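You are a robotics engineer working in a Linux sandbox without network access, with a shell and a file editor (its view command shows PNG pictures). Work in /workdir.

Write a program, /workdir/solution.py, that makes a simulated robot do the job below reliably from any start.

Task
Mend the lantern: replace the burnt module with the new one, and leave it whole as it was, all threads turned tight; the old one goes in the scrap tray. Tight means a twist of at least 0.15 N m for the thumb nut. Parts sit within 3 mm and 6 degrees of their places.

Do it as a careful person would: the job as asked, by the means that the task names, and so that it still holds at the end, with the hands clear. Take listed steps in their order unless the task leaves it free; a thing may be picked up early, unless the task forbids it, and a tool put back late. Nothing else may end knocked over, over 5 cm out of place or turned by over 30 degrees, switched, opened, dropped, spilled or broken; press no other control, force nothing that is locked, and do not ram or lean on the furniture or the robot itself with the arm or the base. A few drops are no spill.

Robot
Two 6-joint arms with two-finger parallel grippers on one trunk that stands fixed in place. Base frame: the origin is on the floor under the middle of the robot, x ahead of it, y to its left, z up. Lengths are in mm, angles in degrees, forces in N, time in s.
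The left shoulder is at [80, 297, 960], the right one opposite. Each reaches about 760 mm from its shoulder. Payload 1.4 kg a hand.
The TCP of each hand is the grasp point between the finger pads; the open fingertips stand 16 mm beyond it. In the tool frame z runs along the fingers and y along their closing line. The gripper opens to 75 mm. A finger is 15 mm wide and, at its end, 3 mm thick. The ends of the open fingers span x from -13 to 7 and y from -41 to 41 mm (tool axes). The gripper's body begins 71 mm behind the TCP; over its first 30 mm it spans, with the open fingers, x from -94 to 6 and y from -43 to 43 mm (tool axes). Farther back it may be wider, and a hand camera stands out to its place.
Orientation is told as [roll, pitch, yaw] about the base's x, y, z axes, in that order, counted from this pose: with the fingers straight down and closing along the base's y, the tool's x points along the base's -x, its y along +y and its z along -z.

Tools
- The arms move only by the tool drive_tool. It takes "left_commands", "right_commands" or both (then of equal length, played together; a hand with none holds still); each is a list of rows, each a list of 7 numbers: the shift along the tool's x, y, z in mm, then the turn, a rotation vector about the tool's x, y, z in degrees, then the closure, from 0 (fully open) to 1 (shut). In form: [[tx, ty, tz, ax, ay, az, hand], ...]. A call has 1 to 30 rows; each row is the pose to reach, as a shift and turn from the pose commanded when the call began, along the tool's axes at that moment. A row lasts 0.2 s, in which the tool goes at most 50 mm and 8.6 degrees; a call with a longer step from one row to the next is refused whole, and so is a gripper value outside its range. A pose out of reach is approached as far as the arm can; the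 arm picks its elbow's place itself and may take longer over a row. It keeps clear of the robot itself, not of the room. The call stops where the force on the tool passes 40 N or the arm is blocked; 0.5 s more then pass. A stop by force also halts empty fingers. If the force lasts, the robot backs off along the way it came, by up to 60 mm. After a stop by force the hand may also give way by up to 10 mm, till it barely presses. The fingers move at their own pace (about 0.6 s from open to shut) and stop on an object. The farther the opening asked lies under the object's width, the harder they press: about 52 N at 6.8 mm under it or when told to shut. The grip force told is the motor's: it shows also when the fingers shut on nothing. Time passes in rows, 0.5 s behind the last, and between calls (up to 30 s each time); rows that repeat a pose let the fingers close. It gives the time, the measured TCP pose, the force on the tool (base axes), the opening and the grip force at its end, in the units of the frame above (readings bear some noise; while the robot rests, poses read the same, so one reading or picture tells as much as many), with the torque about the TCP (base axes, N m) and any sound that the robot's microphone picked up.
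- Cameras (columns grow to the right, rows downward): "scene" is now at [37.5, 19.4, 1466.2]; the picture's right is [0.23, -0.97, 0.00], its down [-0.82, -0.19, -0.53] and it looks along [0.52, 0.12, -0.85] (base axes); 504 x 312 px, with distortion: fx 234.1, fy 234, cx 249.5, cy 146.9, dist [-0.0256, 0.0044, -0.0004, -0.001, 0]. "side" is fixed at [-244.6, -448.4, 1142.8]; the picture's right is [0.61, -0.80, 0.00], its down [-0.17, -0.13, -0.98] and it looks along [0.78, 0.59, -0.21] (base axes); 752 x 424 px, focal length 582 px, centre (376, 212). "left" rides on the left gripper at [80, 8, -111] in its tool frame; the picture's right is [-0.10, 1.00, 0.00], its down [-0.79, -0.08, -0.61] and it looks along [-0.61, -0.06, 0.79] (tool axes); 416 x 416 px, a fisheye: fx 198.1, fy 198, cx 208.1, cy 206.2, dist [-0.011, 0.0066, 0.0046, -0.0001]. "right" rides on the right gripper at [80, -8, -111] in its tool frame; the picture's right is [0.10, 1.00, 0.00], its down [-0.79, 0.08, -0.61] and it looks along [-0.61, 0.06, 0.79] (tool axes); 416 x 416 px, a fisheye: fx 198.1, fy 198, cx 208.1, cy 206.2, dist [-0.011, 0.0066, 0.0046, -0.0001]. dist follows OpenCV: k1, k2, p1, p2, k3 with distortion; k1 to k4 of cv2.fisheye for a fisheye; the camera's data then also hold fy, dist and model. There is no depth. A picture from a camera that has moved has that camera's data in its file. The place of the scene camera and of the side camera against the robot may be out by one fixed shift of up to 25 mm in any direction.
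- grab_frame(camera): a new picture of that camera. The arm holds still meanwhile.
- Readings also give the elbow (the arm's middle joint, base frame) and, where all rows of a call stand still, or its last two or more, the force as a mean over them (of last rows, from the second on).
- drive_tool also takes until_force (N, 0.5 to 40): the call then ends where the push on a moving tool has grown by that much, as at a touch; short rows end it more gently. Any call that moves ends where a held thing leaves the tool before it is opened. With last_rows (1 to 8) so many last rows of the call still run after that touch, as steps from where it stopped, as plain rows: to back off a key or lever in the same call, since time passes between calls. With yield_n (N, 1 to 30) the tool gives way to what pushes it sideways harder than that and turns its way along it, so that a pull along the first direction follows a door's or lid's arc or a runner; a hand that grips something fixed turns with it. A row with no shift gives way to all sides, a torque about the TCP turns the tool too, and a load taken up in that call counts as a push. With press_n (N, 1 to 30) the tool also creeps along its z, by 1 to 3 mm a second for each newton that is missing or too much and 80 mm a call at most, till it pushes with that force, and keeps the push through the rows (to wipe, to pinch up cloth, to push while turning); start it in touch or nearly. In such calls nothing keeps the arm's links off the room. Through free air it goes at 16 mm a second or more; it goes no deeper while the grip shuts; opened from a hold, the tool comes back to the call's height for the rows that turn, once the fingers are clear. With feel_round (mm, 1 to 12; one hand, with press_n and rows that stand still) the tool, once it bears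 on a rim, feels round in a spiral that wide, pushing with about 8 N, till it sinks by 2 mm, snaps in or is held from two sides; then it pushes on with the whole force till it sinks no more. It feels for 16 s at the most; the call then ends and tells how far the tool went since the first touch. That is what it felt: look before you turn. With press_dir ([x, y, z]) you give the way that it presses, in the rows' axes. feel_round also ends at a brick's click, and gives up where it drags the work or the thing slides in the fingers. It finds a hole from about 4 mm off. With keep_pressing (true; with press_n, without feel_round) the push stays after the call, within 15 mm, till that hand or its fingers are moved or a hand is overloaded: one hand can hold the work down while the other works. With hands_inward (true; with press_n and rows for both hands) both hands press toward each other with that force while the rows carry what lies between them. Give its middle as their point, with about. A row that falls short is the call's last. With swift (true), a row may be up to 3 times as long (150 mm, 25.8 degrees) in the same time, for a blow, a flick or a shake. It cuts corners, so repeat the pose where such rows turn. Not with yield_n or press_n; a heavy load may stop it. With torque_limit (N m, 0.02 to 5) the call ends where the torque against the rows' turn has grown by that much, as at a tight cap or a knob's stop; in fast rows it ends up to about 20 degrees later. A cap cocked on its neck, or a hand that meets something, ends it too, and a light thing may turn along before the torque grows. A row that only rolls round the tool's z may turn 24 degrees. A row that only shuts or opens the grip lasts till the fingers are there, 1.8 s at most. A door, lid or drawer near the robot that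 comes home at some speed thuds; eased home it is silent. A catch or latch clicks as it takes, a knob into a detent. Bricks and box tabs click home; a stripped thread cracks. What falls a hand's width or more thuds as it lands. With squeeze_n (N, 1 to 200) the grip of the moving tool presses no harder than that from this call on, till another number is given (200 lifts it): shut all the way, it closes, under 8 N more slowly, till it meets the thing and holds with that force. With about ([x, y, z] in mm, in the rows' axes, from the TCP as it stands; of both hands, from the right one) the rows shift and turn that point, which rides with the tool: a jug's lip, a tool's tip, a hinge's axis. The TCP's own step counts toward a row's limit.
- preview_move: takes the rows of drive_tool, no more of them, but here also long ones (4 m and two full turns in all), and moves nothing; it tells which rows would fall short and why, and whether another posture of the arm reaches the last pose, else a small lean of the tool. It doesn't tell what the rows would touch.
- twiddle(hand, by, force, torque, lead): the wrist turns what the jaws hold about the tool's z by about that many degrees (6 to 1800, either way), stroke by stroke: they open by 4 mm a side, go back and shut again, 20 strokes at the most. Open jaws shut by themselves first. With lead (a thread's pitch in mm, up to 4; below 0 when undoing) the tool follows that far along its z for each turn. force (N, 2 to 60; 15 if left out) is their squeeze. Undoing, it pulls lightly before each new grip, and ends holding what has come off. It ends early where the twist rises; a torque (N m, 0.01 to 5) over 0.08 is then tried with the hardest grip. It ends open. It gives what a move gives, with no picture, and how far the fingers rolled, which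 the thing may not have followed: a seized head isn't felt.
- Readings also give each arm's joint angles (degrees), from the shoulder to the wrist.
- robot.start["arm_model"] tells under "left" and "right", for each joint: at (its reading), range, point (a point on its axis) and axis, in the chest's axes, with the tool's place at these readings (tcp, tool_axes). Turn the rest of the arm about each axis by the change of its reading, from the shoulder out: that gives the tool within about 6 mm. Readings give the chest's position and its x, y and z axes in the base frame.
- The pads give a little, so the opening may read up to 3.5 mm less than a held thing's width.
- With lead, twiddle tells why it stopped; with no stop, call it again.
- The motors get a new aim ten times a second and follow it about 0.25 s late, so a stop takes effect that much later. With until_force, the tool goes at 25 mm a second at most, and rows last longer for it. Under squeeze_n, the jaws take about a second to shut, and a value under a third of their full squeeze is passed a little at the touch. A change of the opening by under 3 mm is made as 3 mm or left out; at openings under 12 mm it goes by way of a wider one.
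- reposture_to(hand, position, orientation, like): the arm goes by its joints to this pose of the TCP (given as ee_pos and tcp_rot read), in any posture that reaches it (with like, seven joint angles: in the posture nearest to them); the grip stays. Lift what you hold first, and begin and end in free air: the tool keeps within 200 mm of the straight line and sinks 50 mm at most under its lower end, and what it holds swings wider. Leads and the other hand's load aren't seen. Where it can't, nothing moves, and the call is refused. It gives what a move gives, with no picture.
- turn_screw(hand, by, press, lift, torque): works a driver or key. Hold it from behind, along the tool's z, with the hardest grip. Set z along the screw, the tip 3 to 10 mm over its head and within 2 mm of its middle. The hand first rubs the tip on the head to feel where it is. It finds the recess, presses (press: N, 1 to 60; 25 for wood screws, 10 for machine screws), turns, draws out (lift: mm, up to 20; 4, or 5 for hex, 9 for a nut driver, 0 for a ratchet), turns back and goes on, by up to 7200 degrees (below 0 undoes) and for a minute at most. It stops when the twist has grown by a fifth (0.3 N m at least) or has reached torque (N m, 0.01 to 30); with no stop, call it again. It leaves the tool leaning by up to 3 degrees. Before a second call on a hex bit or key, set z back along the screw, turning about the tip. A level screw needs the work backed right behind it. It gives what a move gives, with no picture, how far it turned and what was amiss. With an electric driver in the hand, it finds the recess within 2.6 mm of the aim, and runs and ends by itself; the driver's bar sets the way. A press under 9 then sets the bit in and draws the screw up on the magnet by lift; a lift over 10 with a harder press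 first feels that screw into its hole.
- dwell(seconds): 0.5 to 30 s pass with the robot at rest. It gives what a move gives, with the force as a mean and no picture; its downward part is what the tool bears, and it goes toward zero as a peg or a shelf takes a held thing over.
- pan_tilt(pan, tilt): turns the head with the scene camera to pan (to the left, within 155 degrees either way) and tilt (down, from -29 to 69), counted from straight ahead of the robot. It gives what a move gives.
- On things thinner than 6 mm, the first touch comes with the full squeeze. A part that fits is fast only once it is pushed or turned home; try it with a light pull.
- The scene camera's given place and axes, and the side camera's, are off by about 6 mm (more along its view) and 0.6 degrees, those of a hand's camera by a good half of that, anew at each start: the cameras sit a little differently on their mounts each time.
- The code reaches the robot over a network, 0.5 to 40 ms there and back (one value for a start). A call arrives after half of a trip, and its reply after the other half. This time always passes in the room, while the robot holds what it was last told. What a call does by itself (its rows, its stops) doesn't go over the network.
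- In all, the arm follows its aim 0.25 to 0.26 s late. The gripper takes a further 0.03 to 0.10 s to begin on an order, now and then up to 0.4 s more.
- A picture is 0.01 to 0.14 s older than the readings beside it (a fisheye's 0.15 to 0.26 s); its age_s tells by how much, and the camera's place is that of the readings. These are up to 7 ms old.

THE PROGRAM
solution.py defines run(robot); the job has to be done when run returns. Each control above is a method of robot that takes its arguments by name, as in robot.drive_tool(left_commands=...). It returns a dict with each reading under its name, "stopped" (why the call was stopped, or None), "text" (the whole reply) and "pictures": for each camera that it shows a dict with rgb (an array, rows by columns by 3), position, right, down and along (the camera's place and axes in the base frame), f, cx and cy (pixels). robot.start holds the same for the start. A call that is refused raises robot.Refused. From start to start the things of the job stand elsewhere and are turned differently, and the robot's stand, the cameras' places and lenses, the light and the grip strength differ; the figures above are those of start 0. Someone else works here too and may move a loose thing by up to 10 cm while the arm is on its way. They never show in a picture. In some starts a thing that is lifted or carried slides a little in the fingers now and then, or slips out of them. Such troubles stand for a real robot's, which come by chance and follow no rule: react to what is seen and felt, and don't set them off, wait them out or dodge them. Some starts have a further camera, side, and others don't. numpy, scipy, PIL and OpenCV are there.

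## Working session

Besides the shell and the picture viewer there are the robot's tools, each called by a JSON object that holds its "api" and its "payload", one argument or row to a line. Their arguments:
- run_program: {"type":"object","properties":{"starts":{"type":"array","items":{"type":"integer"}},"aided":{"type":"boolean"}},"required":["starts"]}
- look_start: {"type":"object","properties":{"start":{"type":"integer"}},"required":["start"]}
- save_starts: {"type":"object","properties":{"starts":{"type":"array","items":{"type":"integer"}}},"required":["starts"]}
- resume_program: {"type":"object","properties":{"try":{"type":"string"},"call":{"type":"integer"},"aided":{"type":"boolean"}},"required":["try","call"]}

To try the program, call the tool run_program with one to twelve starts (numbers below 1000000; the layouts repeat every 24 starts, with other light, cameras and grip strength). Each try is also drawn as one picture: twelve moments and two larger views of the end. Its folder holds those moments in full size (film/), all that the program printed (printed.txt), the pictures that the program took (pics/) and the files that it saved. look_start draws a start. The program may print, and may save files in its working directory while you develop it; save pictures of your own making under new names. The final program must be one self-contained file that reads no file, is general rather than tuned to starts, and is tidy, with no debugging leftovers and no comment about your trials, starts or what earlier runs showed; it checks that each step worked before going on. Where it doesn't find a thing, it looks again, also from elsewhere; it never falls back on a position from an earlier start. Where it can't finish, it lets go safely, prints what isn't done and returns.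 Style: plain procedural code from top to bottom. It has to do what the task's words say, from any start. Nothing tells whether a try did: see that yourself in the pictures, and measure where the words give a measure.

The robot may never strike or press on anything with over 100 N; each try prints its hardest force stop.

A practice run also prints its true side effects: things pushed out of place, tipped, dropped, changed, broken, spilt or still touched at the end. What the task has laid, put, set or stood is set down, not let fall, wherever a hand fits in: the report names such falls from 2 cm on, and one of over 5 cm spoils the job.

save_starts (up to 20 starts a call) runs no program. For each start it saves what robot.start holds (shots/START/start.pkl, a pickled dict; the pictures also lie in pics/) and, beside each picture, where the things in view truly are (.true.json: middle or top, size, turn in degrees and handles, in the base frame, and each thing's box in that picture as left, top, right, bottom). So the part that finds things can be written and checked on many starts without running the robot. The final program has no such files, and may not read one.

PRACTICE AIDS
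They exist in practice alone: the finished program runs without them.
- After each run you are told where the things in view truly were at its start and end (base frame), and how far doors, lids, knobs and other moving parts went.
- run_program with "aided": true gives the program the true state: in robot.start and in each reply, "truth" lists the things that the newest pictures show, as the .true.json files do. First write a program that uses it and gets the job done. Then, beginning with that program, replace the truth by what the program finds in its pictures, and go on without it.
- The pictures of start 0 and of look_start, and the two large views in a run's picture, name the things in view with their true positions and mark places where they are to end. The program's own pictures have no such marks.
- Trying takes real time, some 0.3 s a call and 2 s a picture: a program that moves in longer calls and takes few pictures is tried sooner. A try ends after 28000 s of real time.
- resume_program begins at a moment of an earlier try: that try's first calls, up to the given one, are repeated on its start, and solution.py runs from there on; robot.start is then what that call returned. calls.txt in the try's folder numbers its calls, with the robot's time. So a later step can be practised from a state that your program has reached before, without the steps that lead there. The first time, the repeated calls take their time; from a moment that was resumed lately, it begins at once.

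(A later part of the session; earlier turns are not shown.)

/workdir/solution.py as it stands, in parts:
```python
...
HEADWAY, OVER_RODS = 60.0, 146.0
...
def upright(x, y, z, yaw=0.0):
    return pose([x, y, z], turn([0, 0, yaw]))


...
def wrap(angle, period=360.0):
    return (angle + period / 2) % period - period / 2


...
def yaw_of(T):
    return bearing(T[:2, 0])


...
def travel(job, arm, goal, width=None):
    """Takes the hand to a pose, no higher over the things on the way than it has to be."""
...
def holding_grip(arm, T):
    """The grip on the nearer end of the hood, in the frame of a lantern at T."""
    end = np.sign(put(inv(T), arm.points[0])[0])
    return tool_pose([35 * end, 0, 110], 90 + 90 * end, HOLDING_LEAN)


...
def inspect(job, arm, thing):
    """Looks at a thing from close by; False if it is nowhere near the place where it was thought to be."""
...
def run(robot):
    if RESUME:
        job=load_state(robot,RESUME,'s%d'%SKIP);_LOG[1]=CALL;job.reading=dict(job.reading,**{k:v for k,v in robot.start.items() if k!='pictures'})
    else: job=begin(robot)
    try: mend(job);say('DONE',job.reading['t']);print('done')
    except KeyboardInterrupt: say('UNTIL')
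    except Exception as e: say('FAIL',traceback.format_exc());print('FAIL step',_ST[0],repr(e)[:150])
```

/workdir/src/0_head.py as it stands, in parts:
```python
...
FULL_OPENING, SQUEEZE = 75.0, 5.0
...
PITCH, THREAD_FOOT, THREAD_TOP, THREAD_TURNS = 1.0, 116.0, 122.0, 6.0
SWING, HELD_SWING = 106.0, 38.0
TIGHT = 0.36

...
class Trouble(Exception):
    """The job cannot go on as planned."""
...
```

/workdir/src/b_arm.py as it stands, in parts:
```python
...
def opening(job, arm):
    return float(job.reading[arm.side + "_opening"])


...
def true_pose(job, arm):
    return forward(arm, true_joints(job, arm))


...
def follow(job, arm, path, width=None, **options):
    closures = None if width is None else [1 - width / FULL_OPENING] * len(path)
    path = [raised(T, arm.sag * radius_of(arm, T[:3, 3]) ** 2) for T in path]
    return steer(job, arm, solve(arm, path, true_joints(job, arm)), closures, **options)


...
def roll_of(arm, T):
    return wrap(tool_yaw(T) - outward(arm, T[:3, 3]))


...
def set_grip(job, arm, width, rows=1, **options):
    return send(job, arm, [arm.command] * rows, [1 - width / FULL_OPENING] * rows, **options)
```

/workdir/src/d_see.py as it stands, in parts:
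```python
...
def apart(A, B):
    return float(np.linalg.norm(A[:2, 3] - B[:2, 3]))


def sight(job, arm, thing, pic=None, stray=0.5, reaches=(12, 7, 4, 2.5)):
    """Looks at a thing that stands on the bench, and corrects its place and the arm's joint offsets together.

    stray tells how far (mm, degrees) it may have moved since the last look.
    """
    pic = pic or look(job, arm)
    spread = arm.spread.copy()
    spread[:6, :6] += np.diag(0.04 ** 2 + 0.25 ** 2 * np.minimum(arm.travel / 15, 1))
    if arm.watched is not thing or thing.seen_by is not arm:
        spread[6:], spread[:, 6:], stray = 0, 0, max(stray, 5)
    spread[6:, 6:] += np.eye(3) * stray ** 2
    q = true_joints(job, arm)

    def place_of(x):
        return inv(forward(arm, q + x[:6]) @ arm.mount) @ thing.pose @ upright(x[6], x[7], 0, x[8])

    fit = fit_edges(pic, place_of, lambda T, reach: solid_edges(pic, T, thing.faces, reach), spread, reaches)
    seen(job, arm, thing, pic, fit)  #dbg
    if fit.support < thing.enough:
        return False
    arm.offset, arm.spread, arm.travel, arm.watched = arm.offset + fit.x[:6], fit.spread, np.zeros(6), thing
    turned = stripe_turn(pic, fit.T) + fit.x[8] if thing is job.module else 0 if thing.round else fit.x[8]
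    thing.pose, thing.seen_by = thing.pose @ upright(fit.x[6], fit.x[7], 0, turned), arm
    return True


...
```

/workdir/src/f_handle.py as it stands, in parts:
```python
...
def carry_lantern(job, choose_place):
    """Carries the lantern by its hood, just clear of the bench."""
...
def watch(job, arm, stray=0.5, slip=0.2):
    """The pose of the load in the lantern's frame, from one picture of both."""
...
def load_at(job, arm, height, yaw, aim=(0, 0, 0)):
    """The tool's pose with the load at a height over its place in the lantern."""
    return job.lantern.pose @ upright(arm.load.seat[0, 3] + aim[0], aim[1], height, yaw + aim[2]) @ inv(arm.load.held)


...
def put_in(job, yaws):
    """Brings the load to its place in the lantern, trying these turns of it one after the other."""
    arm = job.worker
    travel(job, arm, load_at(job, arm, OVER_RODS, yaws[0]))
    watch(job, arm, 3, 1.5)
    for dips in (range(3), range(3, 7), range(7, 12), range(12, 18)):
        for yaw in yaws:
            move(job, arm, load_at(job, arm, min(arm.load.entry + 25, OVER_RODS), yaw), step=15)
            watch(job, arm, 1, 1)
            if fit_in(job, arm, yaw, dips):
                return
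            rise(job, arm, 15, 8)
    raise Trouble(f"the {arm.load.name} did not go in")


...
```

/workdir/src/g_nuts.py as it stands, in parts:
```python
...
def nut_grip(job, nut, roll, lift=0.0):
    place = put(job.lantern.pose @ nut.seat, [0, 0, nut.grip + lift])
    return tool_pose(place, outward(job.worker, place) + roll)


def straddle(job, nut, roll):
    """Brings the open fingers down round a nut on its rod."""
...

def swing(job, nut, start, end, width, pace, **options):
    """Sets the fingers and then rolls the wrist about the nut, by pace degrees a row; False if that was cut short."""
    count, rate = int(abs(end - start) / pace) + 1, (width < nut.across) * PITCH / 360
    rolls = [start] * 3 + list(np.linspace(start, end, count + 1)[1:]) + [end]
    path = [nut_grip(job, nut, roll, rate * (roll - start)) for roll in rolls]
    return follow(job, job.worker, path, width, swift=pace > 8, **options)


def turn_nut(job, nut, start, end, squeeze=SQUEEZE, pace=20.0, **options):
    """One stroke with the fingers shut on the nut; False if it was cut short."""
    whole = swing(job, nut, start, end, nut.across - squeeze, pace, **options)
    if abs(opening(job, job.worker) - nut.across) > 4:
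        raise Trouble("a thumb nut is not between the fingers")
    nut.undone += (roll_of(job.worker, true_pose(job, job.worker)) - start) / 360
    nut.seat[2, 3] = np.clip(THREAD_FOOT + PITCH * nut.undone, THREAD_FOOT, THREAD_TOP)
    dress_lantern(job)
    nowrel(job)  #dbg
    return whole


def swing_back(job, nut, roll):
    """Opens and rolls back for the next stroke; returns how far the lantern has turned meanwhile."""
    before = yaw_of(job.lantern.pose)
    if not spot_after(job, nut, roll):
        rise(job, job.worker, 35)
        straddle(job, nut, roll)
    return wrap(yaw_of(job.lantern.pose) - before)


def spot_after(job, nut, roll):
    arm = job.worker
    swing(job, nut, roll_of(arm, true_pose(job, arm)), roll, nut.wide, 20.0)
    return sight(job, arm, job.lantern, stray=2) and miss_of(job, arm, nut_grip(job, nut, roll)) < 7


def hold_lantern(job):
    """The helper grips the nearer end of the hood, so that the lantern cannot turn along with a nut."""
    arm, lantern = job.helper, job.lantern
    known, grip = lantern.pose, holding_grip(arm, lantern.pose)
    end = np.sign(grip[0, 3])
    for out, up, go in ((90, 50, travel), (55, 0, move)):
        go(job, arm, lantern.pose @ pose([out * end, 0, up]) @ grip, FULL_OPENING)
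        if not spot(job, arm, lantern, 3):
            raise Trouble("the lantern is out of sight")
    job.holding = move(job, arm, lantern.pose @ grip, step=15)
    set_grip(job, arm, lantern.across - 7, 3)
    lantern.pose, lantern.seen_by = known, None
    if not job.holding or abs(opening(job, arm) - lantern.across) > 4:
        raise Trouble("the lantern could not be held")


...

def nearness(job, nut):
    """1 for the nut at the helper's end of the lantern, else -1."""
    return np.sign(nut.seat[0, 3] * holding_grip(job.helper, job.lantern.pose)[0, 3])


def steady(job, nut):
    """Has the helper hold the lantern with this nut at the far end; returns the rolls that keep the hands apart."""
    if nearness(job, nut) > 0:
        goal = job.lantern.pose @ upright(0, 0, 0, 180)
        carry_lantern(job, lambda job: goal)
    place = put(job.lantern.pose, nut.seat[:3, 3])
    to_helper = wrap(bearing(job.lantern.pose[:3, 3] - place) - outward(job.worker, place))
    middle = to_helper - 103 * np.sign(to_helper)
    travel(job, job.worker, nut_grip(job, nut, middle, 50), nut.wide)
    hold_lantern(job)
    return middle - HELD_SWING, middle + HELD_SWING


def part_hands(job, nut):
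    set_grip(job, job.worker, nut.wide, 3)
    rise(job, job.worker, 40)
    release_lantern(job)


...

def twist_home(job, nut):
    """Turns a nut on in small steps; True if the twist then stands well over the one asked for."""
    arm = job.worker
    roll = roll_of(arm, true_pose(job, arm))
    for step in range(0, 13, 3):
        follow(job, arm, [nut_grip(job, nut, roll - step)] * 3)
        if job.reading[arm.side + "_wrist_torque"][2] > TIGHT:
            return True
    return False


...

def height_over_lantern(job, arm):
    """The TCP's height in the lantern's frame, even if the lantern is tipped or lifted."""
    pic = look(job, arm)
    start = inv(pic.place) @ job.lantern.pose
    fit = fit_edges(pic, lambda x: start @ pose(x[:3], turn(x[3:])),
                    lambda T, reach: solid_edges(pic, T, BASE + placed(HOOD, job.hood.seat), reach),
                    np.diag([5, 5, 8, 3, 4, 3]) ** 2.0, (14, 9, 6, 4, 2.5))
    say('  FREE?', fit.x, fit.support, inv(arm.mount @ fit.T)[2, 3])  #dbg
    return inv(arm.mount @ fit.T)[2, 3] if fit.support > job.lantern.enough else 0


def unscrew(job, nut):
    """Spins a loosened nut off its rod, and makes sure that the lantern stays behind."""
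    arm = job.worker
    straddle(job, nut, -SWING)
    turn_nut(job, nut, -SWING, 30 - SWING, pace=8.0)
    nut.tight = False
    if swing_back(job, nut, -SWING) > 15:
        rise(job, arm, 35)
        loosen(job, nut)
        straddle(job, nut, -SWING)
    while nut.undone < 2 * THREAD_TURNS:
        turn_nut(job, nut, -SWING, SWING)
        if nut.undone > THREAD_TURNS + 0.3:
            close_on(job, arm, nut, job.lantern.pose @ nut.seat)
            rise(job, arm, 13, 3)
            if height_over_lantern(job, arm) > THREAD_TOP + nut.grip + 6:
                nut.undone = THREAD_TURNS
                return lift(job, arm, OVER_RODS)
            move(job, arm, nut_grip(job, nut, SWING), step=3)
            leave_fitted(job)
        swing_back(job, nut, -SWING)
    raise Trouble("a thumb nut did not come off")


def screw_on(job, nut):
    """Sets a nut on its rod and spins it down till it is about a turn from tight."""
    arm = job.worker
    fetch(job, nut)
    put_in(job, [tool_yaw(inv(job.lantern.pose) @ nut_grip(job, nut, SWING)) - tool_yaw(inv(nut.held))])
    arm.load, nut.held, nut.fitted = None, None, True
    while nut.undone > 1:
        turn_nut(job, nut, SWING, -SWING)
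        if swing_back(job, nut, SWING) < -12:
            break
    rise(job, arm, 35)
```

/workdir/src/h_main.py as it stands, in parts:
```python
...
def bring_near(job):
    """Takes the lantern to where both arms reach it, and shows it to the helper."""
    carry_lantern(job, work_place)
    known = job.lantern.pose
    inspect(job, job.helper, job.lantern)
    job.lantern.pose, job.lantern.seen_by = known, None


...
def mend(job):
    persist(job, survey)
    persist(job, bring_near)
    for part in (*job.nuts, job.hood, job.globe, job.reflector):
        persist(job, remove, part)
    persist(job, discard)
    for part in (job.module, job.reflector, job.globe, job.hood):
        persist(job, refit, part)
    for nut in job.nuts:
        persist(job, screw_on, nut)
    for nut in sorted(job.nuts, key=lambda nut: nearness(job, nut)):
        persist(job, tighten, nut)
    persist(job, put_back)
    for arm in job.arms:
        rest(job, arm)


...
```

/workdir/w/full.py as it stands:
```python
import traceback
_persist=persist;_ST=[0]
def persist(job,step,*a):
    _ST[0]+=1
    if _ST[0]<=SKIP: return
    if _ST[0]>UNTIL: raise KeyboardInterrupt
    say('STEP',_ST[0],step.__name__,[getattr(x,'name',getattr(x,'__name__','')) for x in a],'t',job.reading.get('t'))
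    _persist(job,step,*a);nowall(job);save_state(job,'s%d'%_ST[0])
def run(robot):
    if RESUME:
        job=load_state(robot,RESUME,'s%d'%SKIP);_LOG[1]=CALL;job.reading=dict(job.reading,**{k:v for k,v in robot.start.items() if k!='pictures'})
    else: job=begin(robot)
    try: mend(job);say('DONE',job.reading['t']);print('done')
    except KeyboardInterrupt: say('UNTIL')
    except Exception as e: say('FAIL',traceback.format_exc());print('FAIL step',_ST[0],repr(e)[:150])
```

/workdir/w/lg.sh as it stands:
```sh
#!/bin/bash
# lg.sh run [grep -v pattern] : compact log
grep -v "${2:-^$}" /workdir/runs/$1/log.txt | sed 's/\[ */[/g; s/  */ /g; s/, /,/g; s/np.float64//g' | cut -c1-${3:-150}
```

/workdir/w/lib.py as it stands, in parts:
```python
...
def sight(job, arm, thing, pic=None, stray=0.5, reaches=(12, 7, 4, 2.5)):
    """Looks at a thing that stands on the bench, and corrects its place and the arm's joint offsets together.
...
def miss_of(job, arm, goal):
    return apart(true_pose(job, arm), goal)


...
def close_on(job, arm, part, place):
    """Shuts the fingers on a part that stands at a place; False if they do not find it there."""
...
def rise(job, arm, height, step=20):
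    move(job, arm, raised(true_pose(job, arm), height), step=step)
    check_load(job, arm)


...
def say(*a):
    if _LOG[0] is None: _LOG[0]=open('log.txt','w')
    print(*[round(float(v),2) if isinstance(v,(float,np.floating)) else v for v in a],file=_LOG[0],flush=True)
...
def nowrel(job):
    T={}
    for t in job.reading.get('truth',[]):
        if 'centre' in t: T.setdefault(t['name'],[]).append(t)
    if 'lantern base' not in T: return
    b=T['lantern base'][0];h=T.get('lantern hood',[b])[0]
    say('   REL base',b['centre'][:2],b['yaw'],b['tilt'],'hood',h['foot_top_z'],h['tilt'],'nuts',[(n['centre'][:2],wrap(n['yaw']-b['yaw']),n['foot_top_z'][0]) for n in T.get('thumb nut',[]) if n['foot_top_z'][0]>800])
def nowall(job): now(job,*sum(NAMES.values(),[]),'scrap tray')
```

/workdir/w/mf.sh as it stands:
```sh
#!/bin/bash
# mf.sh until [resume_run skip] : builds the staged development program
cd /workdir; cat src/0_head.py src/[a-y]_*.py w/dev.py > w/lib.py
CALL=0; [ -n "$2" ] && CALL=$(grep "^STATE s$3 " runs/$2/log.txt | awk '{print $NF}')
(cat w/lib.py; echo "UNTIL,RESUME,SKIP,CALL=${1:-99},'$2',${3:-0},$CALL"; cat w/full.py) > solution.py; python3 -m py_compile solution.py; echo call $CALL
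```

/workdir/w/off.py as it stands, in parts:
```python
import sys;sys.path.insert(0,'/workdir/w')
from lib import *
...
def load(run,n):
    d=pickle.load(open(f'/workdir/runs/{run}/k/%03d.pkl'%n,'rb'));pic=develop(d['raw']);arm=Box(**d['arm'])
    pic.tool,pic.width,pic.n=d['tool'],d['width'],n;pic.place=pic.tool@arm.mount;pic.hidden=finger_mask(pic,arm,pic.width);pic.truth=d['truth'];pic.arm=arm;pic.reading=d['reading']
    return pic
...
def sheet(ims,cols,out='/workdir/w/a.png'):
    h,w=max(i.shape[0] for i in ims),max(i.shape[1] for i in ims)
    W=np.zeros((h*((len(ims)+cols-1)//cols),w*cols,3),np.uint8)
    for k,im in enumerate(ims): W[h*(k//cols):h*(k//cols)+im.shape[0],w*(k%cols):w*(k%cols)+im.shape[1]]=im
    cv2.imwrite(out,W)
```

```bash
cd /workdir; w/lg.sh 036_start0 '^$' 170 | grep -v '^ \. \|SEE\|REL' | tail -70
```

```text
 NOW module 386,175,816 91 t1 f796;
 HELD 231 new module rms 0.21 sup 46 / 91 dx [-0.06 -0.01 -0.01 0.02 -0. -0.01] at [13.1 0. 29.3] tilt 21.0
 PART in L [-0.37 0.33 52.26] yaw -90.02 tilt [-0.25 0.02]
 NOW module 386,175,812 91 t1 f792;
 NOW n base 387,175,804 -90 t0 f740; module 387,175,812 91 t0 f792; lector 338,299,748 -1 t0 f740; globe 499,243,772 -43 t0 f740; n hood 397,400,756 15 t0 f740; mb nut 36
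STATE s9 after call 234
STEP 10 refit ['reflector'] t 405.0
 HELD 244 reflector rms 0.15 sup 40 / 71 dx [-0.04 0.06 -0.67 -0.03 0.5 0. ] at [0.7 0.1 17.2] tilt 0.6
 HELD 246 reflector rms 0.23 sup 36 / 71 dx [-0.1 0.01 -0.2 0. 0.16 -0. ] at [0.6 0.1 17. ] tilt 0.7
 PART in L [-2.7 1.64 144.63] yaw 0.39 tilt [0.07 -0.06]
 NOW lector 386,173,892 -92 t1 f884;
 HELD 248 reflector rms 0.18 sup 39 / 71 dx [-0.03 0.04 -0. 0.03 0.16 -0. ] at [0.7 0.1 17. ] tilt 0.9
 PART in L [0.67 -0.64 116.2 ] yaw 0.05 tilt [-0.23 -0.28]
 NOW lector 388,177,864 -92 t1 f856;
 HELD 250 reflector rms 0.17 sup 38 / 71 dx [0.01 0.02 0.01 0.05 0.01 -0. ] at [0.7 0.1 17. ] tilt 0.9
 PART in L [1.57 -0.29 97.92] yaw 0.17 tilt [-0.08 -0.05]
 NOW lector 387,177,846 -92 t1 f838;
 HELD 252 reflector rms 0.18 sup 38 / 71 dx [0.02 0.01 0.01 0.01 0.01 -0. ] at [0.7 0.1 17. ] tilt 0.9
 PART in L [-0.44 -0.77 88.97] yaw -0.07 tilt [0.02 0.26]
 NOW lector 388,175,837 -92 t1 f828;
 HELD 254 reflector rms 0.32 sup 29 / 71 dx [0.09 0.02 0.02 -0.01 -0.01 -0. ] at [0.8 0.2 17. ] tilt 0.9
 PART in L [0.17 -0.15 63.53] yaw -0.13 tilt [0.03 0.07]
 NOW lector 387,176,811 -92 t1 f803;
 NOW n base 387,175,804 -90 t0 f740; module 387,175,812 91 t0 f792; lector 387,176,811 -92 t0 f803; globe 499,243,772 -43 t0 f740; n hood 397,400,756 15 t0 f740; mb nut 3
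STATE s10 after call 257
STEP 11 refit ['globe'] t 430.5
 HELD 267 globe rms 0.27 sup 60 / 161 dx [-0.2 0.32 0.5 -0.01 -0.61 0. ] at [-0.6 0.3 54.7] tilt 0.7
 HELD 269 globe rms 0.3 sup 40 / 163 dx [0.17 -0.03 -0.22 0.15 0.22 0. ] at [-0.3 0.2 54.5] tilt 0.4
 PART in L [-2.75 -2.69 145.19] yaw -0.19 tilt [-0.15 -0.15]
 NOW globe 388,173,916 -92 t1 f884;
 HELD 271 globe rms 0.19 sup 35 / 162 dx [0.57 0.17 -0.24 -0.13 0.91 0. ] at [1.2 0.4 54.2] tilt 0.5
 PART in L [1.86 1.2 96.89] yaw -0.04 tilt [-1.03 -0.15]
 NOW globe 385,175,868 -92 t1 f835;
 HELD 273 globe rms 0.32 sup 24 / 162 dx [-0.01 0.01 -0.03 -0.02 -0.05 0. ] at [1.1 0.5 54.2] tilt 0.5
 PART in L [0.39 1.03 78.7 ] yaw -0.09 tilt [0.05 0.1 ]
 NOW globe 385,174,850 -92 t0 f818;
 HELD 275 globe rms 0.2 sup 18 / 162 dx [-0. -0.01 0. -0.01 -0.01 0. ] at [1.1 0.5 54.2] tilt 0.5
 PART in L [0.39 -0.33 69.15] yaw 0.03 tilt [-0.27 0.22]
 NOW globe 387,174,841 -91 t0 f809;
 HELD 277 globe rms 0.47 sup 20 / 162 dx [0.1 0.22 0.07 -0.27 0.07 0. ] at [1.3 1. 54.3] tilt 0.7
 PART in L [1.66 -0.69 46.3 ] yaw 0.07 tilt [-0.52 0.2 ]
 NOW globe 387,175,818 -91 t0 f786;
 NOW n base 387,175,804 -90 t0 f740; module 387,175,812 91 t0 f792; lector 387,176,811 -92 t0 f803; globe 387,175,818 -91 t0 f786; n hood 397,400,756 15 t0 f740; mb nut 3
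STATE s11 after call 280
STEP 12 refit ['hood'] t 455.4
 HELD 290 hood rms 0.15 sup 112 / 152 dx [0.48 -0.03 0.3 -0.05 -0.34 -0.05] at [-0.3 -0. 21.8] tilt 0.4
 HELD 292 hood rms 0.17 sup 87 / 152 dx [0.1 0.01 -0.04 -0.01 0.06 0.12] at [-0.2 0. 21.7] tilt 0.3
 SEARCH lantern [(0.3,array([388.,177.]),0.0)]
FAIL Traceback (most recent call last):
 File "solution.py",line 1591,in run
 try: mend(job);say('DONE',job.reading['t']);print('done')
 ~~~~^^^^^
 File "solution.py",line 1508,in mend
 persist(job,refit,part)
 ~~~~~~~^^^^^^^^^^^^^^^^^^
 File "solution.py",line 1586,in persist
 _persist(job,step,*a);nowall(job);save_state(job,'s%d'%_ST[0])
 ~~~~~~~~^^^^^^^^^^^^^
 File "solution.py",line 1498,in persist
 step(job,*arguments)
 ~~~~^^^^^^^^^^^^^^^^^
 File "solution.py",line 1242,in refit
 put_in(job,yaws)
 ~~~~~~^^^^^^^^^^^
 File "solution.py",line 1215,in put_in
 watch(job,arm,3,1.5)
 ~~~~~^^^^^^^^^^^^^^^^^^
 File "solution.py",line 1168,in watch
 raise Trouble("the lantern is out of sight")
<run_path>.Trouble: the lantern is out of sight
```

```bash
cd /workdir; wc -l src/*.py | tail -1; w/lg.sh 036_start0 '^$' 150 | grep -B1 -A3 'HELD 292' | grep SEE; w/lg.sh 036_start0 '^$' 150 | grep 'STEP\|FREE\|INTRAY\|WIG'; w/lg.sh 036_start0 '^$' 150 | grep 'REL' | awk '{print $3,$4,$5}' | tr '\n' ';'; echo; w/lg.sh 036_start0 '^$' 150 | sed -n '/STEP 9/,/STEP 10/p' | grep 'PART\|NOW module' | paste - - | cut -c1-130; cat > w/v.py <<'E'
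import sys;sys.path.insert(0,'/workdir/w')
from off import *
run=sys.argv[1];ims=[]
for n in sys.argv[2:]:
    d=pickle.load(open(f'/workdir/runs/{run}/k/%03d.pkl'%int(n),'rb'));im=np.ascontiguousarray(d['raw']['rgb'][...,::-1])
    if im.shape[0]==416: im=cv2.resize(im[30:330,58:358],None,fx=1.4,fy=1.4,interpolation=cv2.INTER_CUBIC)
    cv2.putText(im,n,(3,14),0,.5,(0,255,255));ims.append(im)
sheet(ims,min(len(ims),3))
E
python3 w/v.py 036_start0 292 271 231
```

```text
 1524 total
 SEE 292 lantern rms 0.16 sup 35 / 156 dq [0.09 0.01 -0.04 -0.05 -0.01 -0.07] dW [1.35 0.55 1.82] -> [383.8 177.5] 90.8
 SEE 293 lantern rms 0.66 sup 37 / 157 dq [0.02 0.02 0.1 -0.09 0.05 0.01] dW [2. -0.92 1.01] -> [388.9 179.3] 101.0
STEP 3 remove ['thumb nut'] t 70.3
 FREE? [-5.3 -4.97 -1.04 -0.16 -0.1 -0.87] 74.68 155.66
STEP 4 remove ['thumb nut'] t 174.4
 FREE? [-4.55 -1.52 0.73 0.28 -0.26 -1.25] 133.91 155.06
STEP 5 remove ['hood'] t 276.6
STEP 6 remove ['globe'] t 297.2
STEP 7 remove ['reflector'] t 318.4
STEP 8 discard [] t 339.0
 INTRAY -20.0 0.0
STEP 9 refit ['new module'] t 361.1
STEP 10 refit ['reflector'] t 405.0
STEP 11 refit ['globe'] t 430.5
STEP 12 refit ['hood'] t 455.4
[370.0,167.0] -114.0 0;[369.0,166.0] -114.0 0;[369.0,166.0] -115.0 0;[368.0,166.0] -115.0 0;[368.0,166.0] -115.0 0;[368.0,165.0] -115.0 0;[368.0,165.0] -114.0 0;[367.0,165.0] -115.0 0;[367.0,164.0] -115.0 0;[367.0,164.0] -115.0 0;[367.0,164.0] -114.0 0;[366.0,164.0] -115.0 0;[367.0,164.0] -115.0 0;[370.0,165.0] -111.0 0;[372.0,166.0] -108.0 0;[373.0,166.0] -108.0 0;[376.0,168.0] -104.0 0;[377.0,169.0] -102.0 0;[380.0,170.0] -99.0 0;[385.0,173.0] -93.0 0;[386.0,174.0] -92.0 0;[387.0,175.0] -90.0 0;[387.0,175.0] -90.0 0;[387.0,175.0] -90.0 0;
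 PART in L [-5.56 -4.22 145.71] yaw 180.0 tilt [-0.6 0.52]	 NOW module 390,170,905 1 t1 f884;
 PART in L [1.35 0.96 83.8 ] yaw 179.9 tilt [-0.89 -0.22]	 NOW module 385,177,843 1 t1 f823;
 PART in L [1.17 1.92 63.68] yaw -179.85 tilt [-0.06 -0.07]	 NOW module 385,176,823 1 t1 f803;
 PART in L [-0.66 0.79 60.84] yaw 180.0 tilt [0.13 -0.28]	 NOW module 386,174,820 0 t1 f800;
 PART in L [-0.19 0.09 60.69] yaw 179.92 tilt [0.17 -0.23]	 NOW module 387,175,820 0 t1 f800;
 PART in L [0.48 -0.8 60.63] yaw -179.98 tilt [-0.09 -0.16]	 NOW module 388,175,820 0 t1 f800;
 PART in L [0.3 1.77 82.85] yaw -89.58 tilt [0.13 -0.43]	 NOW module 385,175,843 91 t1 f823;
 PART in L [0.59 0.97 64.31] yaw -90.75 tilt [-0.24 -0.3 ]	 NOW module 386,175,824 90 t1 f804;
 PART in L [-0.24 0.47 56.41] yaw -89.98 tilt [-0.25 -0.14]	 NOW module 386,175,816 91 t1 f796;
 PART in L [-0.37 0.33 52.26] yaw -90.02 tilt [-0.25 0.02]	 NOW module 386,175,812 91 t1 f792;
```

View /workdir/w/a.png

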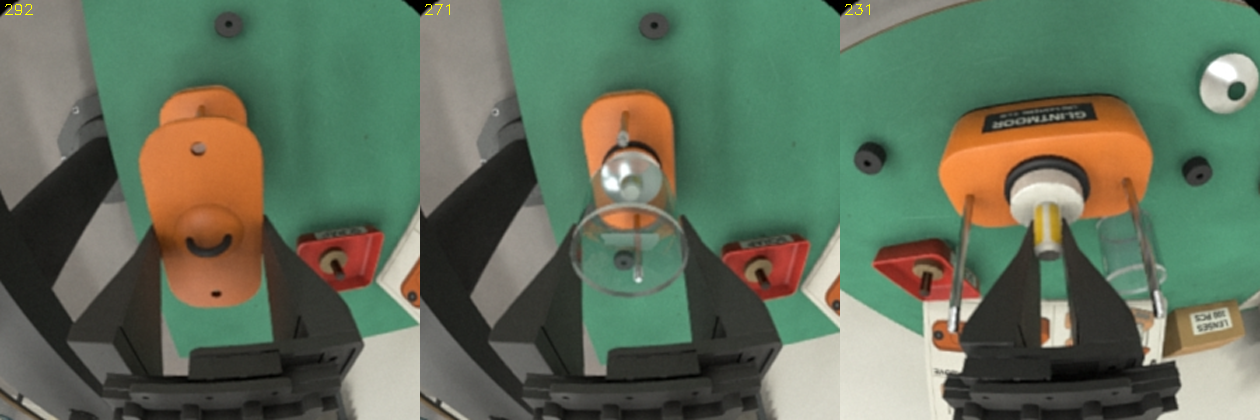

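```bash
cd /workdir; python3 - <<'E'
s=open('src/d_see.py').read()
s=s.replace("    if fit.support < thing.enough:\n        return False\n    arm.offset","    if fit.support < thing.enough * (0.5 if arm.load else 1):\n        return False\n    arm.offset")
open('src/d_see.py','w').write(s)
s=open('src/f_handle.py').read()
s=s.replace('''    travel(job, arm, load_at(job, arm, OVER_RODS, yaws[0]))
    watch(job, arm, 3, 1.5)
''','''    travel(job, arm, load_at(job, arm, OVER_RODS, yaws[0], (0, 0 if arm.load.round else 70, 0)))
    watch(job, arm, 3, 1.5)
''').replace('''            watch(job, arm, 1, 1)
''','''            watch(job, arm, 0.5, 1)
''')
open('src/f_handle.py','w').write(s)
s=open('src/g_nuts.py').read()
s=s.replace('''    if nearness(job, nut) > 0:
        goal = job.lantern.pose @ upright(0, 0, 0, 180)
        carry_lantern(job, lambda job: goal)
''','''    goal = job.work_place @ upright(0, 0, 0, 180 * (nearness(job, nut, job.work_place) > 0))
    if apart(job.lantern.pose, goal) > 40 or abs(wrap(yaw_of(job.lantern.pose) - yaw_of(goal))) > 15:
        carry_lantern(job, lambda job: goal)
''').replace('''def nearness(job, nut):
    """1 for the nut at the helper's end of the lantern, else -1."""
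    return np.sign(nut.seat[0, 3] * holding_grip(job.helper, job.lantern.pose)[0, 3])''','''def nearness(job, nut, T):
    """1 for the nut at the helper's end of a lantern at T, else -1."""
    return np.sign(nut.seat[0, 3] * holding_grip(job.helper, T)[0, 3])''')
open('src/g_nuts.py','w').write(s)
s=open('src/h_main.py').read()
s=s.replace("nearness(job, nut))","nearness(job, nut, job.lantern.pose))")
s=s.replace('''    known = job.lantern.pose
    inspect(job, job.helper, job.lantern)
    job.lantern.pose, job.lantern.seen_by = known, None''','''    job.work_place = job.lantern.pose
    inspect(job, job.helper, job.lantern)
    job.lantern.pose, job.lantern.seen_by = job.work_place, None''')
open('src/h_main.py','w').write(s)
E
w/mf.sh 99 036_start0 11; sed -i "s/^    else: job=begin(robot)/        job.work_place=getattr(job,'work_place',upright(365,174,740,68.6))\n&/" solution.py
```

```text
call 280
```

{"api": "resume_program", "payload": {
  "try": "runs/036_start0",
  "call": 280,
  "aided": true
}}

```text
start 0: the program ran to its end; ended at 783 s after 176 calls; force stops 0; side effects: ln hood is still touched; picture: runs/037_start0/film.png
truly, at the start (base frame, mm): lantern base middle [429.0, 232.0, 804.0], turned -31.0 degrees; new module middle [556.0, 151.0, 760.0], turned 125.0 degrees; cone reflector middle [429.0, 232.0, 811.0], turned -31.0 degrees; lantern globe middle [429.0, 232.0, 818.0], turned -31.0 degrees; lantern hood middle [429.0, 232.0, 860.0], turned -31.0 degrees; thumb nut middle [389.0, 256.0, 863.0], turned -31.0 degrees; thumb nut middle [469.0, 207.0, 863.0], turned -31.0 degrees; burnt module middle [429.0, 232.0, 812.0], turned -31.0 degrees; scrap tray top [544.0, 12.0, 744.0], turned -176.0 degrees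; scrap tray middle [544.0, 12.0, 753.0], turned -176.0 degrees
truly, at the end (base frame, mm): lantern base middle [377.0, 179.0, 804.0], turned -101.0 degrees; new module middle [378.0, 179.0, 812.0], turned 79.0 degrees; cone reflector middle [378.0, 179.0, 811.0], turned -103.0 degrees; lantern globe middle [378.0, 179.0, 818.0], turned -106.0 degrees; lantern hood middle [377.0, 179.0, 860.0], turned -100.0 degrees; thumb nut middle [386.0, 225.0, 863.0], turned -138.0 degrees; thumb nut middle [368.0, 133.0, 864.0], turned -29.0 degrees; burnt module middle [540.0, 12.0, 764.0], turned -34.0 degrees; scrap tray middle [544.0, 12.0, 753.0], turned -176.0 degrees; leaflet middle [779.0, 130.0, 873.0], turned -105.0 degrees; round lens middle [435.0, 620.0, 745.0], turned -90.0 degrees; wide reflector middle [525.0, 610.0, 751.0], turned -90.0 degrees; torch bezel middle [615.0, 590.0, 750.0], turned -90.0 degrees
FAIL step 15 Trouble('a thumb nut is not between the fingers')
```

```bash
cd /workdir; w/lg.sh 037_start0 '^$' 130 | grep -v '^ \. \|SEE\|REL\|HELD\|NOW' | tail -50
```

```text
STEP 12 refit ['hood'] t 455.4
 PART in L [-3.21 69.18 145.35] yaw -0.55 tilt [0.39 0.16]
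 PART in L [-1.66 -0.92 144.91] yaw -0.3 tilt [-0.27 0.17]
 PART in L [0.25 0.06 125.09] yaw -0.17 tilt [-0.08 -0.42]
 PART in L [0.29 -0.05 117.83] yaw -0.18 tilt [0.19 -0.08]
 PART in L [0.35 0.59 109.64] yaw 0.04 tilt [-0.1 -0.19]
WIGGLE
 PART in L [-0.78 0.71 104.11] yaw -0.25 tilt [-0.14 -0.23]
STATE s12 after call 305
STEP 13 screw_on ['thumb nut'] t 486.9
 PART in L [-47.9 0.72 145.02] yaw -31.22 tilt [0.63 -0.95]
 PART in L [-46.59 -0.07 144.16] yaw -30.49 tilt [0.03 -0.24]
 PART in L [-45.8 -0.47 133.62] yaw -31.24 tilt [-0.21 -0.13]
 PART in L [-46.42 -0.04 124.15] yaw -31.1 tilt [-0.02 -0.1 ]
 PART in L [-46.25 -0.36 122.19] yaw -30.06 tilt [-0.03 -0.11]
STATE s13 after call 353
STEP 14 screw_on ['thumb nut'] t 575.9
 PART in L [50.66 0.79 146.95] yaw 8.7 tilt [-0.45 0.37]
 PART in L [47.42 0.94 144.64] yaw 7.72 tilt [-0.37 -0.35]
 PART in L [47.32 1.45 132.2 ] yaw 7.96 tilt [-0.11 0.16]
 PART in L [47.12 -0.08 122.42] yaw 7.62 tilt [-0.22 -0.05]
 PART in L [47.12 -0.04 122.45] yaw 8.1 tilt [-0.1 0.11]
STATE s14 after call 403
STEP 15 tighten ['thumb nut'] t 666.9
 MOUNT right [6.98 -6.39 2.01 0.06 0.08 0.06] 2.46 0.63
 MOUNT right [7.98 -6.03 2.27 0.05 0.09 0.05] 2.35 0.68
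FAIL Traceback (most recent call last):
 File "solution.py",line 1592,in run
 try: mend(job);say('DONE',job.reading['t']);print('done')
 ~~~~^^^^^
 File "solution.py",line 1512,in mend
 persist(job,tighten,nut)
 ~~~~~~~^^^^^^^^^^^^^^^^^^^
 File "solution.py",line 1586,in persist
 _persist(job,step,*a);nowall(job);save_state(job,'s%d'%_ST[0])
 ~~~~~~~~^^^^^^^^^^^^^
 File "solution.py",line 1498,in persist
 step(job,*arguments)
 ~~~~^^^^^^^^^^^^^^^^^
 File "solution.py",line 1413,in tighten
 stopped = not turn_nut(job,nut,high,low,12,3.5,torque_limit=0.3)
 ~~~~~~~~^^^^^^^^^^^^^^^^^^^^^^^^^^^^^^^^^^^^^^^^^^^^^^^^
 File "solution.py",line 1315,in turn_nut
 raise Trouble("a thumb nut is not between the fingers")
<run_path>.Trouble: a thumb nut is not between the fingers
```

```bash
cd /workdir; sed -i 's/say(.FAIL.,traceback.format_exc())/say("FAIL",repr(e),[(f.name,f.lineno) for f in traceback.extract_tb(e.__traceback__)][4:])/' w/full.py; w/lg.sh 037_start0 'SEE\|MOUNT' 175 | sed -n '/STEP 15/,/FAIL/p' | sed 's/\.0\([],)]\)/\1/g; s/hood.*nuts//' | tail -42; w/lg.sh 037_start0 'SEE' 175 | sed -n '/STEP 13/,/STEP 15/p' | grep REL | sed 's/\.0\([],)]\)/\1/g; s/hood.*nuts//; s/REL base//' | cut -c1-80
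```

```text
 . 415 t 686.6 7 l [383.6 221.9 877.3] 40.8 F [0.1,-0.7,2] [0.07,0.03,0.01] o 43.5 0.1 
 . 417 t 692.4 26 l [382.8 223.6 876.5] -35.3 F [3.1,1.3,0.8] [-0.06,0.06,0.03] o 22.7 51.3 
 REL base [378,176] -100.0 0  [([386,223],17,856),([370,130],72,857)]
 . 418 t 694.5 8 l [383. 219.4 875.9] 40.0 F [2.2,-1,-0.2] [0,0.02,0.01] o 43.8 0.0 
 . 420 t 700.3 26 l [382.4 224.8 876.4] -35.5 F [3.8,0.5,0.8] [-0.03,-0.01,0.06] o 22.2 52.1 
 REL base [378,177] -100.0 0  [([386,223],-57,856),([370,130],72,857)]
 . 421 t 702.5 8 l [382.8 219.6 876.6] 40.1 F [3.3,-0.3,0.3] [0.02,0.04,-0.07] o 44.2 0.0 
 . 423 t 708.7 26 l [382.4 225.5 876.7] -35.4 F [1.6,-0.2,-0.3] [-0.03,0.22,0.08] o 21.4 51.9 
 REL base [378,177] -100.0 0  [([387,223],-136,856),([370,131],72,857)]
 . 424 t 710.8 8 l [383. 220.7 875.4] 40.4 F [2.8,-0.3,0.4] [-0.01,0.06,-0.03] o 44.5 0.0 
 . 426 t 719.4 26 l [383.1 225.6 875.6] -34.9 F [3.2,0.5,-0.4] [0.08,0,0.09] o 22.6 51.8 
 REL base [378,178] -101.0 0  [([387,224],149,856),([370,131],72,857)]
 . 427 t 721.5 8 l [383.6 221.7 875.3] 40.3 F [3.3,-0.8,0] [-0.01,0.06,-0.04] o 43.5 0.0 
 . 429 t 730.1 26 l [383.8 225.4 875.8] -34.3 F [1.1,-0.5,0.5] [0.03,-0.14,0.12] o 22.4 51.7 
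 REL base [379,178] -101.0 0  [([387,224],77,856),([370,132],72,857)]
 . 430 t 732.3 8 l [383.6 221. 875.2] 40.3 F [2.4,0.3,-0.5] [-0.04,0.01,-0.03] o 44.5 0.1 
 . 432 t 742.5 26 l [383.4 225.9 875.7] -34.1 F [4,-0.3,0.4] [0.1,-0.26,0.2] o 21.4 51.4 
 REL base [379,178] -101.0 0  [([388,224],2,855),([370,132],72,857)]
 . 433 t 744.6 8 l [384. 221.3 875.4] 40.6 F [2.6,-1.4,0.5] [-0.04,0.04,-0.04] o 44.5 0.1 
 . 435 t 747.6 26 l [383.4 222.5 875.6] 33.9 F [0.4,-0.9,0.4] [-0.05,-0.05,0.04] o 22.7 51.9 ['stopped in row 7 (left hand): the torque grew by the amount asked; the commanded
 REL base [379,178] -101.0 0  [([388,224],-5,855),([370,132],72,857)]
 . 436 t 748.8 3 l [383.2 223. 875.7] 34.1 F [4.2,0.3,0.3] [0,0.16,-0.05] o 22.7 51.8 
 . 437 t 749.9 3 l [383. 222.4 875.3] 32.5 F [-3,1.4,0.1] [0.05,0.11,0.16] o 22.7 52.0 
 . 438 t 751.0 3 l [382.8 222.6 875.2] 30.0 F [-2.8,-0.4,0.3] [-0.09,0.11,0.19] o 22.7 52.3 
 . 439 t 752.1 3 l [383.1 222.7 875.3] 26.8 F [-3.2,-0.4,0.7] [0.14,0.21,0.17] o 22.7 51.5 
 . 440 t 753.3 3 l [383. 222.8 875.3] 23.9 F [-2.4,-0.7,-0.2] [0.08,0.14,0.19] o 22.7 51.9 
 . 441 t 754.8 5 l [384.3 223.7 874.8] 40.3 F [2.8,0,0.1] [0,0.01,-0.04] o 43.7 0.0 
 . 443 t 756.7 26 l [384.4 223.5 874.3] 39.7 F [2.6,0.3,0.5] [-0.13,-0.09,-0.01] o 21.3 52.0 ['stopped in row 5 (left hand): the torque grew by the amount asked; the commanded
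 REL base [379,178] -101.0 0  [([388,224],-16,855),([370,132],73,857)]
 . 444 t 757.8 3 l [383.7 222.9 874.6] 39.5 F [5.6,-1,0] [0.23,0.21,-0.01] o 21.3 51.5 
 . 445 t 759.0 3 l [383.5 222.2 874.5] 38.2 F [-2.7,-1.5,-0.6] [0.29,0.03,0.2] o 21.3 52.3 
 . 446 t 760.1 3 l [383.9 223. 874.3] 35.5 F [-1.2,-0.2,0.5] [0.14,0.1,0.21] o 21.3 51.8 
 . 447 t 761.2 3 l [383.7 223.4 874.1] 32.9 F [-2,-0.1,-0.3] [0.15,0.09,0.2] o 21.3 51.8 
 . 448 t 762.3 3 l [383.8 223.2 874.4] 29.7 F [0.2,-1,0.5] [0.37,0.22,0.22] o 21.4 52.1 
 . 449 t 763.9 5 l [382.8 223.6 875.3] 40.4 F [3,-0.8,0.2] [0.01,0.01,-0.03] o 44.5 0.2 
 . 451 t 772.4 26 l [386. 224.1 875.2] -28.8 F [1,0.6,1] [-0.15,0.22,0.24] o 21.4 51.7 ['stopped in row 26 (left hand): the torque grew by the amount asked; the commanded 
 REL base [378,178] -101.0 0  [([388,224],-37,855),([369,132],72,857)]
 . 452 t 773.5 3 l [385.3 224.1 875.3] -28.8 F [-3.8,0.2,0.1] [0.1,-0.17,0.34] o 21.4 52.3 
 . 453 t 774.6 3 l [385.3 223.8 875.5] -29.2 F [-1.7,-0.8,-0.1] [0.19,-0.17,0.66] o 21.4 52.4 
 . 454 t 776.7 8 l [383. 222.4 875.9] 39.0 F [2.5,0.1,0] [0.02,0.03,-0.02] o 44.5 0.0 
 . 456 t 782.8 26 l [398.3 217.2 875.5] -32.3 F [0.2,0.1,0.2] [-0.04,-0.04,-0.01] o 10.4 0.1 ['stopped in row 25 (left hand): the held thing left the tool; the commanded pose 
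FAIL Traceback (most recent call last):
  [388,174] -91.0 0  [([387,127],-46,861)]
  [387,174] -91.0 0  [([386,127],103,861)]
  [387,173] -91.0 0  [([386,126],-109,860)]
  [387,173] -92.0 0  [([385,126],39,860)]
  [385,172] -93.0 0  [([383,125],-172,859)]
  [385,172] -93.0 0  [([383,125],-20,858)]
  [385,172] -94.0 0  [([382,125],128,858)]
  [384,171] -96.0 0  [([379,124],-82,857)]
  [383,170] -96.0 0  [([378,123],72,857)]
  [383,171] -96.0 0  [([387,218],-23,861),([378,124],73,857)]
  [382,171] -95.0 0  [([386,218],132,861),([378,124],72,857)]
  [382,171] -95.0 0  [([386,218],-84,860),([378,125],72,857)]
  [382,172] -96.0 0  [([386,219],64,860),([377,125],73,857)]
  [381,172] -96.0 0  [([386,219],-144,859),([377,125],73,857)]
  [381,173] -96.0 0  [([386,219],0,858),([376,126],72,857)]
  [380,173] -97.0 0  [([386,220],146,858),([375,127],72,857)]
  [378,176] -100.0 0  [([386,222],-63,857),([370,129],72,857)]
  [378,176] -100.0 0  [([386,222],93,857),([370,130],72,857)]
```

```bash
cd /workdir; python3 - <<'E'
s=open('src/0_head.py').read()
s=s.replace("TIGHT = 0.36","BEARING_TWIST, TIGHT_TWIST = 0.08, 0.3")
open('src/0_head.py','w').write(s)
s=open('src/g_nuts.py').read()
a=s.index('def twist_home');b=s.index('def height_over_lantern')
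s=s[:a]+'''def twist_at(job, nut, roll):
    """Rolls the wrist to there, and reads the torque against doing the nut up."""
    follow(job, job.worker, [nut_grip(job, nut, roll)] * 3)
    return job.reading[job.worker.side + "_wrist_torque"][2]


def tighten(job, nut):
    """Turns a nut step by step, in small steps once it bears, till the twist is well over the one asked for."""
    arm = job.worker
    low, high = steady(job, nut)
    straddle(job, nut, high)
    idle, twist = np.mean([twist_at(job, nut, high - step) for step in (4, 8, 12, 16)]), 0.0
    for _ in range(36):
        roll = roll_of(arm, true_pose(job, arm))
        set_grip(job, arm, nut.across - 12, 3)
        while roll > low + 2 and opening(job, arm) > nut.across - 4 and miss_of(job, arm, nut_grip(job, nut, roll)) < 6:
            roll = max(roll - (16 if twist < BEARING_TWIST else 4), low)
            twist = twist_at(job, nut, roll) - idle
            say('TW', twist)  #dbg
            if twist > TIGHT_TWIST:
                nut.tight = True
                nowrel(job)  #dbg
                return part_hands(job, nut)
        nowrel(job)  #dbg
        swing_back(job, nut, high)
    raise Trouble("a thumb nut did not come tight")


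'''+s[b:]
s=s.replace('''def swing(job, nut, start, end, width, pace, **options):
    """Sets the fingers and then rolls the wrist about the nut, by pace degrees a row; False if that was cut short."""''','''def swing(job, nut, start, end, width, pace=20.0):
    """Sets the fingers and then rolls the wrist about the nut, by pace degrees a row."""''').replace("    return follow(job, job.worker, path, width, swift=pace > 8, **options)","    follow(job, job.worker, path, width, swift=pace > 8)")
s=s.replace('''def turn_nut(job, nut, start, end, squeeze=SQUEEZE, pace=20.0, **options):
    """One stroke with the fingers shut on the nut; False if it was cut short."""
    whole = swing(job, nut, start, end, nut.across - squeeze, pace, **options)
    if abs(opening(job, job.worker) - nut.across) > 4:
        raise Trouble("a thumb nut is not between the fingers")
    nut.undone += (roll_of(job.worker, true_pose(job, job.worker)) - start) / 360
''','''def turn_nut(job, nut, start, end, squeeze=SQUEEZE, pace=20.0):
    """One stroke with the fingers shut on the nut; it counts if they still hold the nut at its end."""
    swing(job, nut, start, end, nut.across - squeeze, pace)
    if abs(opening(job, job.worker) - nut.across) < 4:
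        nut.undone += (roll_of(job.worker, true_pose(job, job.worker)) - start) / 360
''').replace('''    nowrel(job)  #dbg
    return whole
''','''    nowrel(job)  #dbg
''')
a=s.index('def swing_back');b=s.index('def hold_lantern')
s=s[:a]+'''def swing_back(job, nut, roll):
    """Opens and rolls back for the next stroke; returns how far the lantern has turned meanwhile."""
    arm, before = job.worker, yaw_of(job.lantern.pose)
    start = roll_of(arm, true_pose(job, arm))
    gripping = opening(job, arm) > nut.across - 4
    if gripping:
        swing(job, nut, start, roll, nut.wide)
    if not (gripping and sight(job, arm, job.lantern, stray=2) and miss_of(job, arm, nut_grip(job, nut, roll)) < 7):
        rise(job, arm, 35)
        straddle(job, nut, roll)
    return wrap(yaw_of(job.lantern.pose) - before)


'''+s[b:]
s=s.replace('''    while nut.undone < 2 * THREAD_TURNS:
        turn_nut(job, nut, -SWING, SWING)
        if nut.undone > THREAD_TURNS + 0.3:
            close_on(job, arm, nut, job.lantern.pose @ nut.seat)
''','''    for _ in range(22):
        turn_nut(job, nut, -SWING, SWING)
        if nut.undone > THREAD_TURNS + 0.3 and close_on(job, arm, nut, job.lantern.pose @ nut.seat):
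''').replace('''    while nut.undone > 1:
        turn_nut(job, nut, SWING, -SWING)
        if swing_back(job, nut, SWING) < -12:
            break
''','''    for _ in range(12):
        turn_nut(job, nut, SWING, -SWING)
        if swing_back(job, nut, SWING) < -20 or nut.undone < 1:
            break
''')
open('src/g_nuts.py','w').write(s)
E
w/mf.sh 99 037_start0 14
```

```text
call 403
```

{"api": "resume_program", "payload": {
  "try": "runs/037_start0",
  "call": 403,
  "aided": true
}}

```text
start 0: the program ran to its end; ended at 939 s after 203 calls; force stops 0; side effects: none; picture: runs/038_start0/film.png
truly, at the start (base frame, mm): lantern base middle [429.0, 232.0, 804.0], turned -31.0 degrees; new module middle [556.0, 151.0, 760.0], turned 125.0 degrees; cone reflector middle [429.0, 232.0, 811.0], turned -31.0 degrees; lantern globe middle [429.0, 232.0, 818.0], turned -31.0 degrees; lantern hood middle [429.0, 232.0, 860.0], turned -31.0 degrees; thumb nut middle [389.0, 256.0, 863.0], turned -31.0 degrees; thumb nut middle [469.0, 207.0, 863.0], turned -31.0 degrees; burnt module middle [429.0, 232.0, 812.0], turned -31.0 degrees; scrap tray top [544.0, 12.0, 744.0], turned -176.0 degrees; scrap tray middle [544.0, 12.0, 753.0], turned -176.0 degrees
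truly, at the end (base frame, mm): lantern base middle [434.0, 232.0, 804.0], turned -28.0 degrees; new module middle [434.0, 232.0, 812.0], turned 152.0 degrees; cone reflector middle [433.0, 232.0, 811.0], turned -30.0 degrees; lantern globe middle [434.0, 232.0, 818.0], turned -33.0 degrees; lantern hood middle [433.0, 232.0, 860.0], turned -27.0 degrees; thumb nut middle [392.0, 254.0, 863.0], turned -51.0 degrees; thumb nut middle [475.0, 210.0, 864.0], turned 137.0 degrees; burnt module middle [540.0, 12.0, 764.0], turned -34.0 degrees; scrap tray top [544.0, 12.0, 744.0], turned -176.0 degrees; round lens middle [435.0, 620.0, 745.0], turned -90.0 degrees; wide reflector middle [525.0, 610.0, 751.0], turned -90.0 degrees
done
```

```bash
cd /workdir; cat > w/tw.sh <<'E'
#!/bin/bash
/workdir/w/lg.sh $1 '^$' 250 | sed -n '/STEP .* tighten/,$p' | awk '/^TW/{printf "%d ",$2*100} /REL/{sub(/hood.*nuts/,"");gsub(/\.0/,"");print} /STEP|FAIL|DONE/{print}'
E
chmod +x w/tw.sh; w/tw.sh 038_start0
```

```text
STEP 15 tighten ['thumb nut'] t 666.9
-1 1 0 2  REL base [378,176] -99 0  [([385,223],34,856),([370,130],72,857)]
2 1 5 4 1  REL base [378,176] -100 0  [([386,223],-46,856),([370,130],73,857)]
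2 1 2 0 1  REL base [378,177] -100 0  [([386,223],-122,856),([371,130],73,857)]
1 1 4 4 6  REL base [379,177] -100 0  [([387,223],164,856),([371,131],73,857)]
5 2 13 12 12 13 10 12 7 10  REL base [379,177] -100 0  [([387,223],89,856),([371,131],72,857)]
9 12 8 9 7 12 14 17 14 14 15 14 11 17 16 18  REL base [379,177] -100 0  [([388,224],16,855),([371,131],72,857)]
6 11 17 15 21 20 19 23 16 15 32  REL base [379,178] -100 0  [([388,224],-24,855),([371,131],72,857)]
STEP 16 tighten ['thumb nut'] t 793.8
7 7 10 8 5 9  REL base [357,167] 68 0  [([339,124],-23,855),([374,211],13,856)]
10 8 7 8 8 9 6 9 6 13  REL base [357,168] 68 0  [([339,124],-23,855),([375,211],-60,856)]
9 8 8 7 9 12 13 8 10 11 10 11 10 6 13  REL base [357,168] 68 0  [([339,124],-23,855),([375,211],-136,856)]
10 12 12 13 14 13 12 12 10 14 14 17 16 15 14 47  REL base [357,168] 68 0  [([339,124],-23,855),([375,211],164,856)]
STEP 17 put_back [] t 916.8
DONE 938.9
```

```bash
cd /workdir; w/lg.sh 037_start0 'SEE' 175 | sed -n '/STEP 13/,/STEP 15/p' | grep -B3 -m1 REL | grep NOW;  w/lg.sh 037_start0 'SEE' 175 | sed -n '/STEP 14/,/STEP 15/p' | grep -B3 -m1 REL | grep NOW; w/mf.sh 99
```

```text
 NOW mb nut 365,46,747 -41 t0 f740; mb nut 387,128,869 77 t0 f862;
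 NOW mb nut 387,218,869 93 t0 f862; mb nut 378,124,864 -23 t0 f857;
call 0
```

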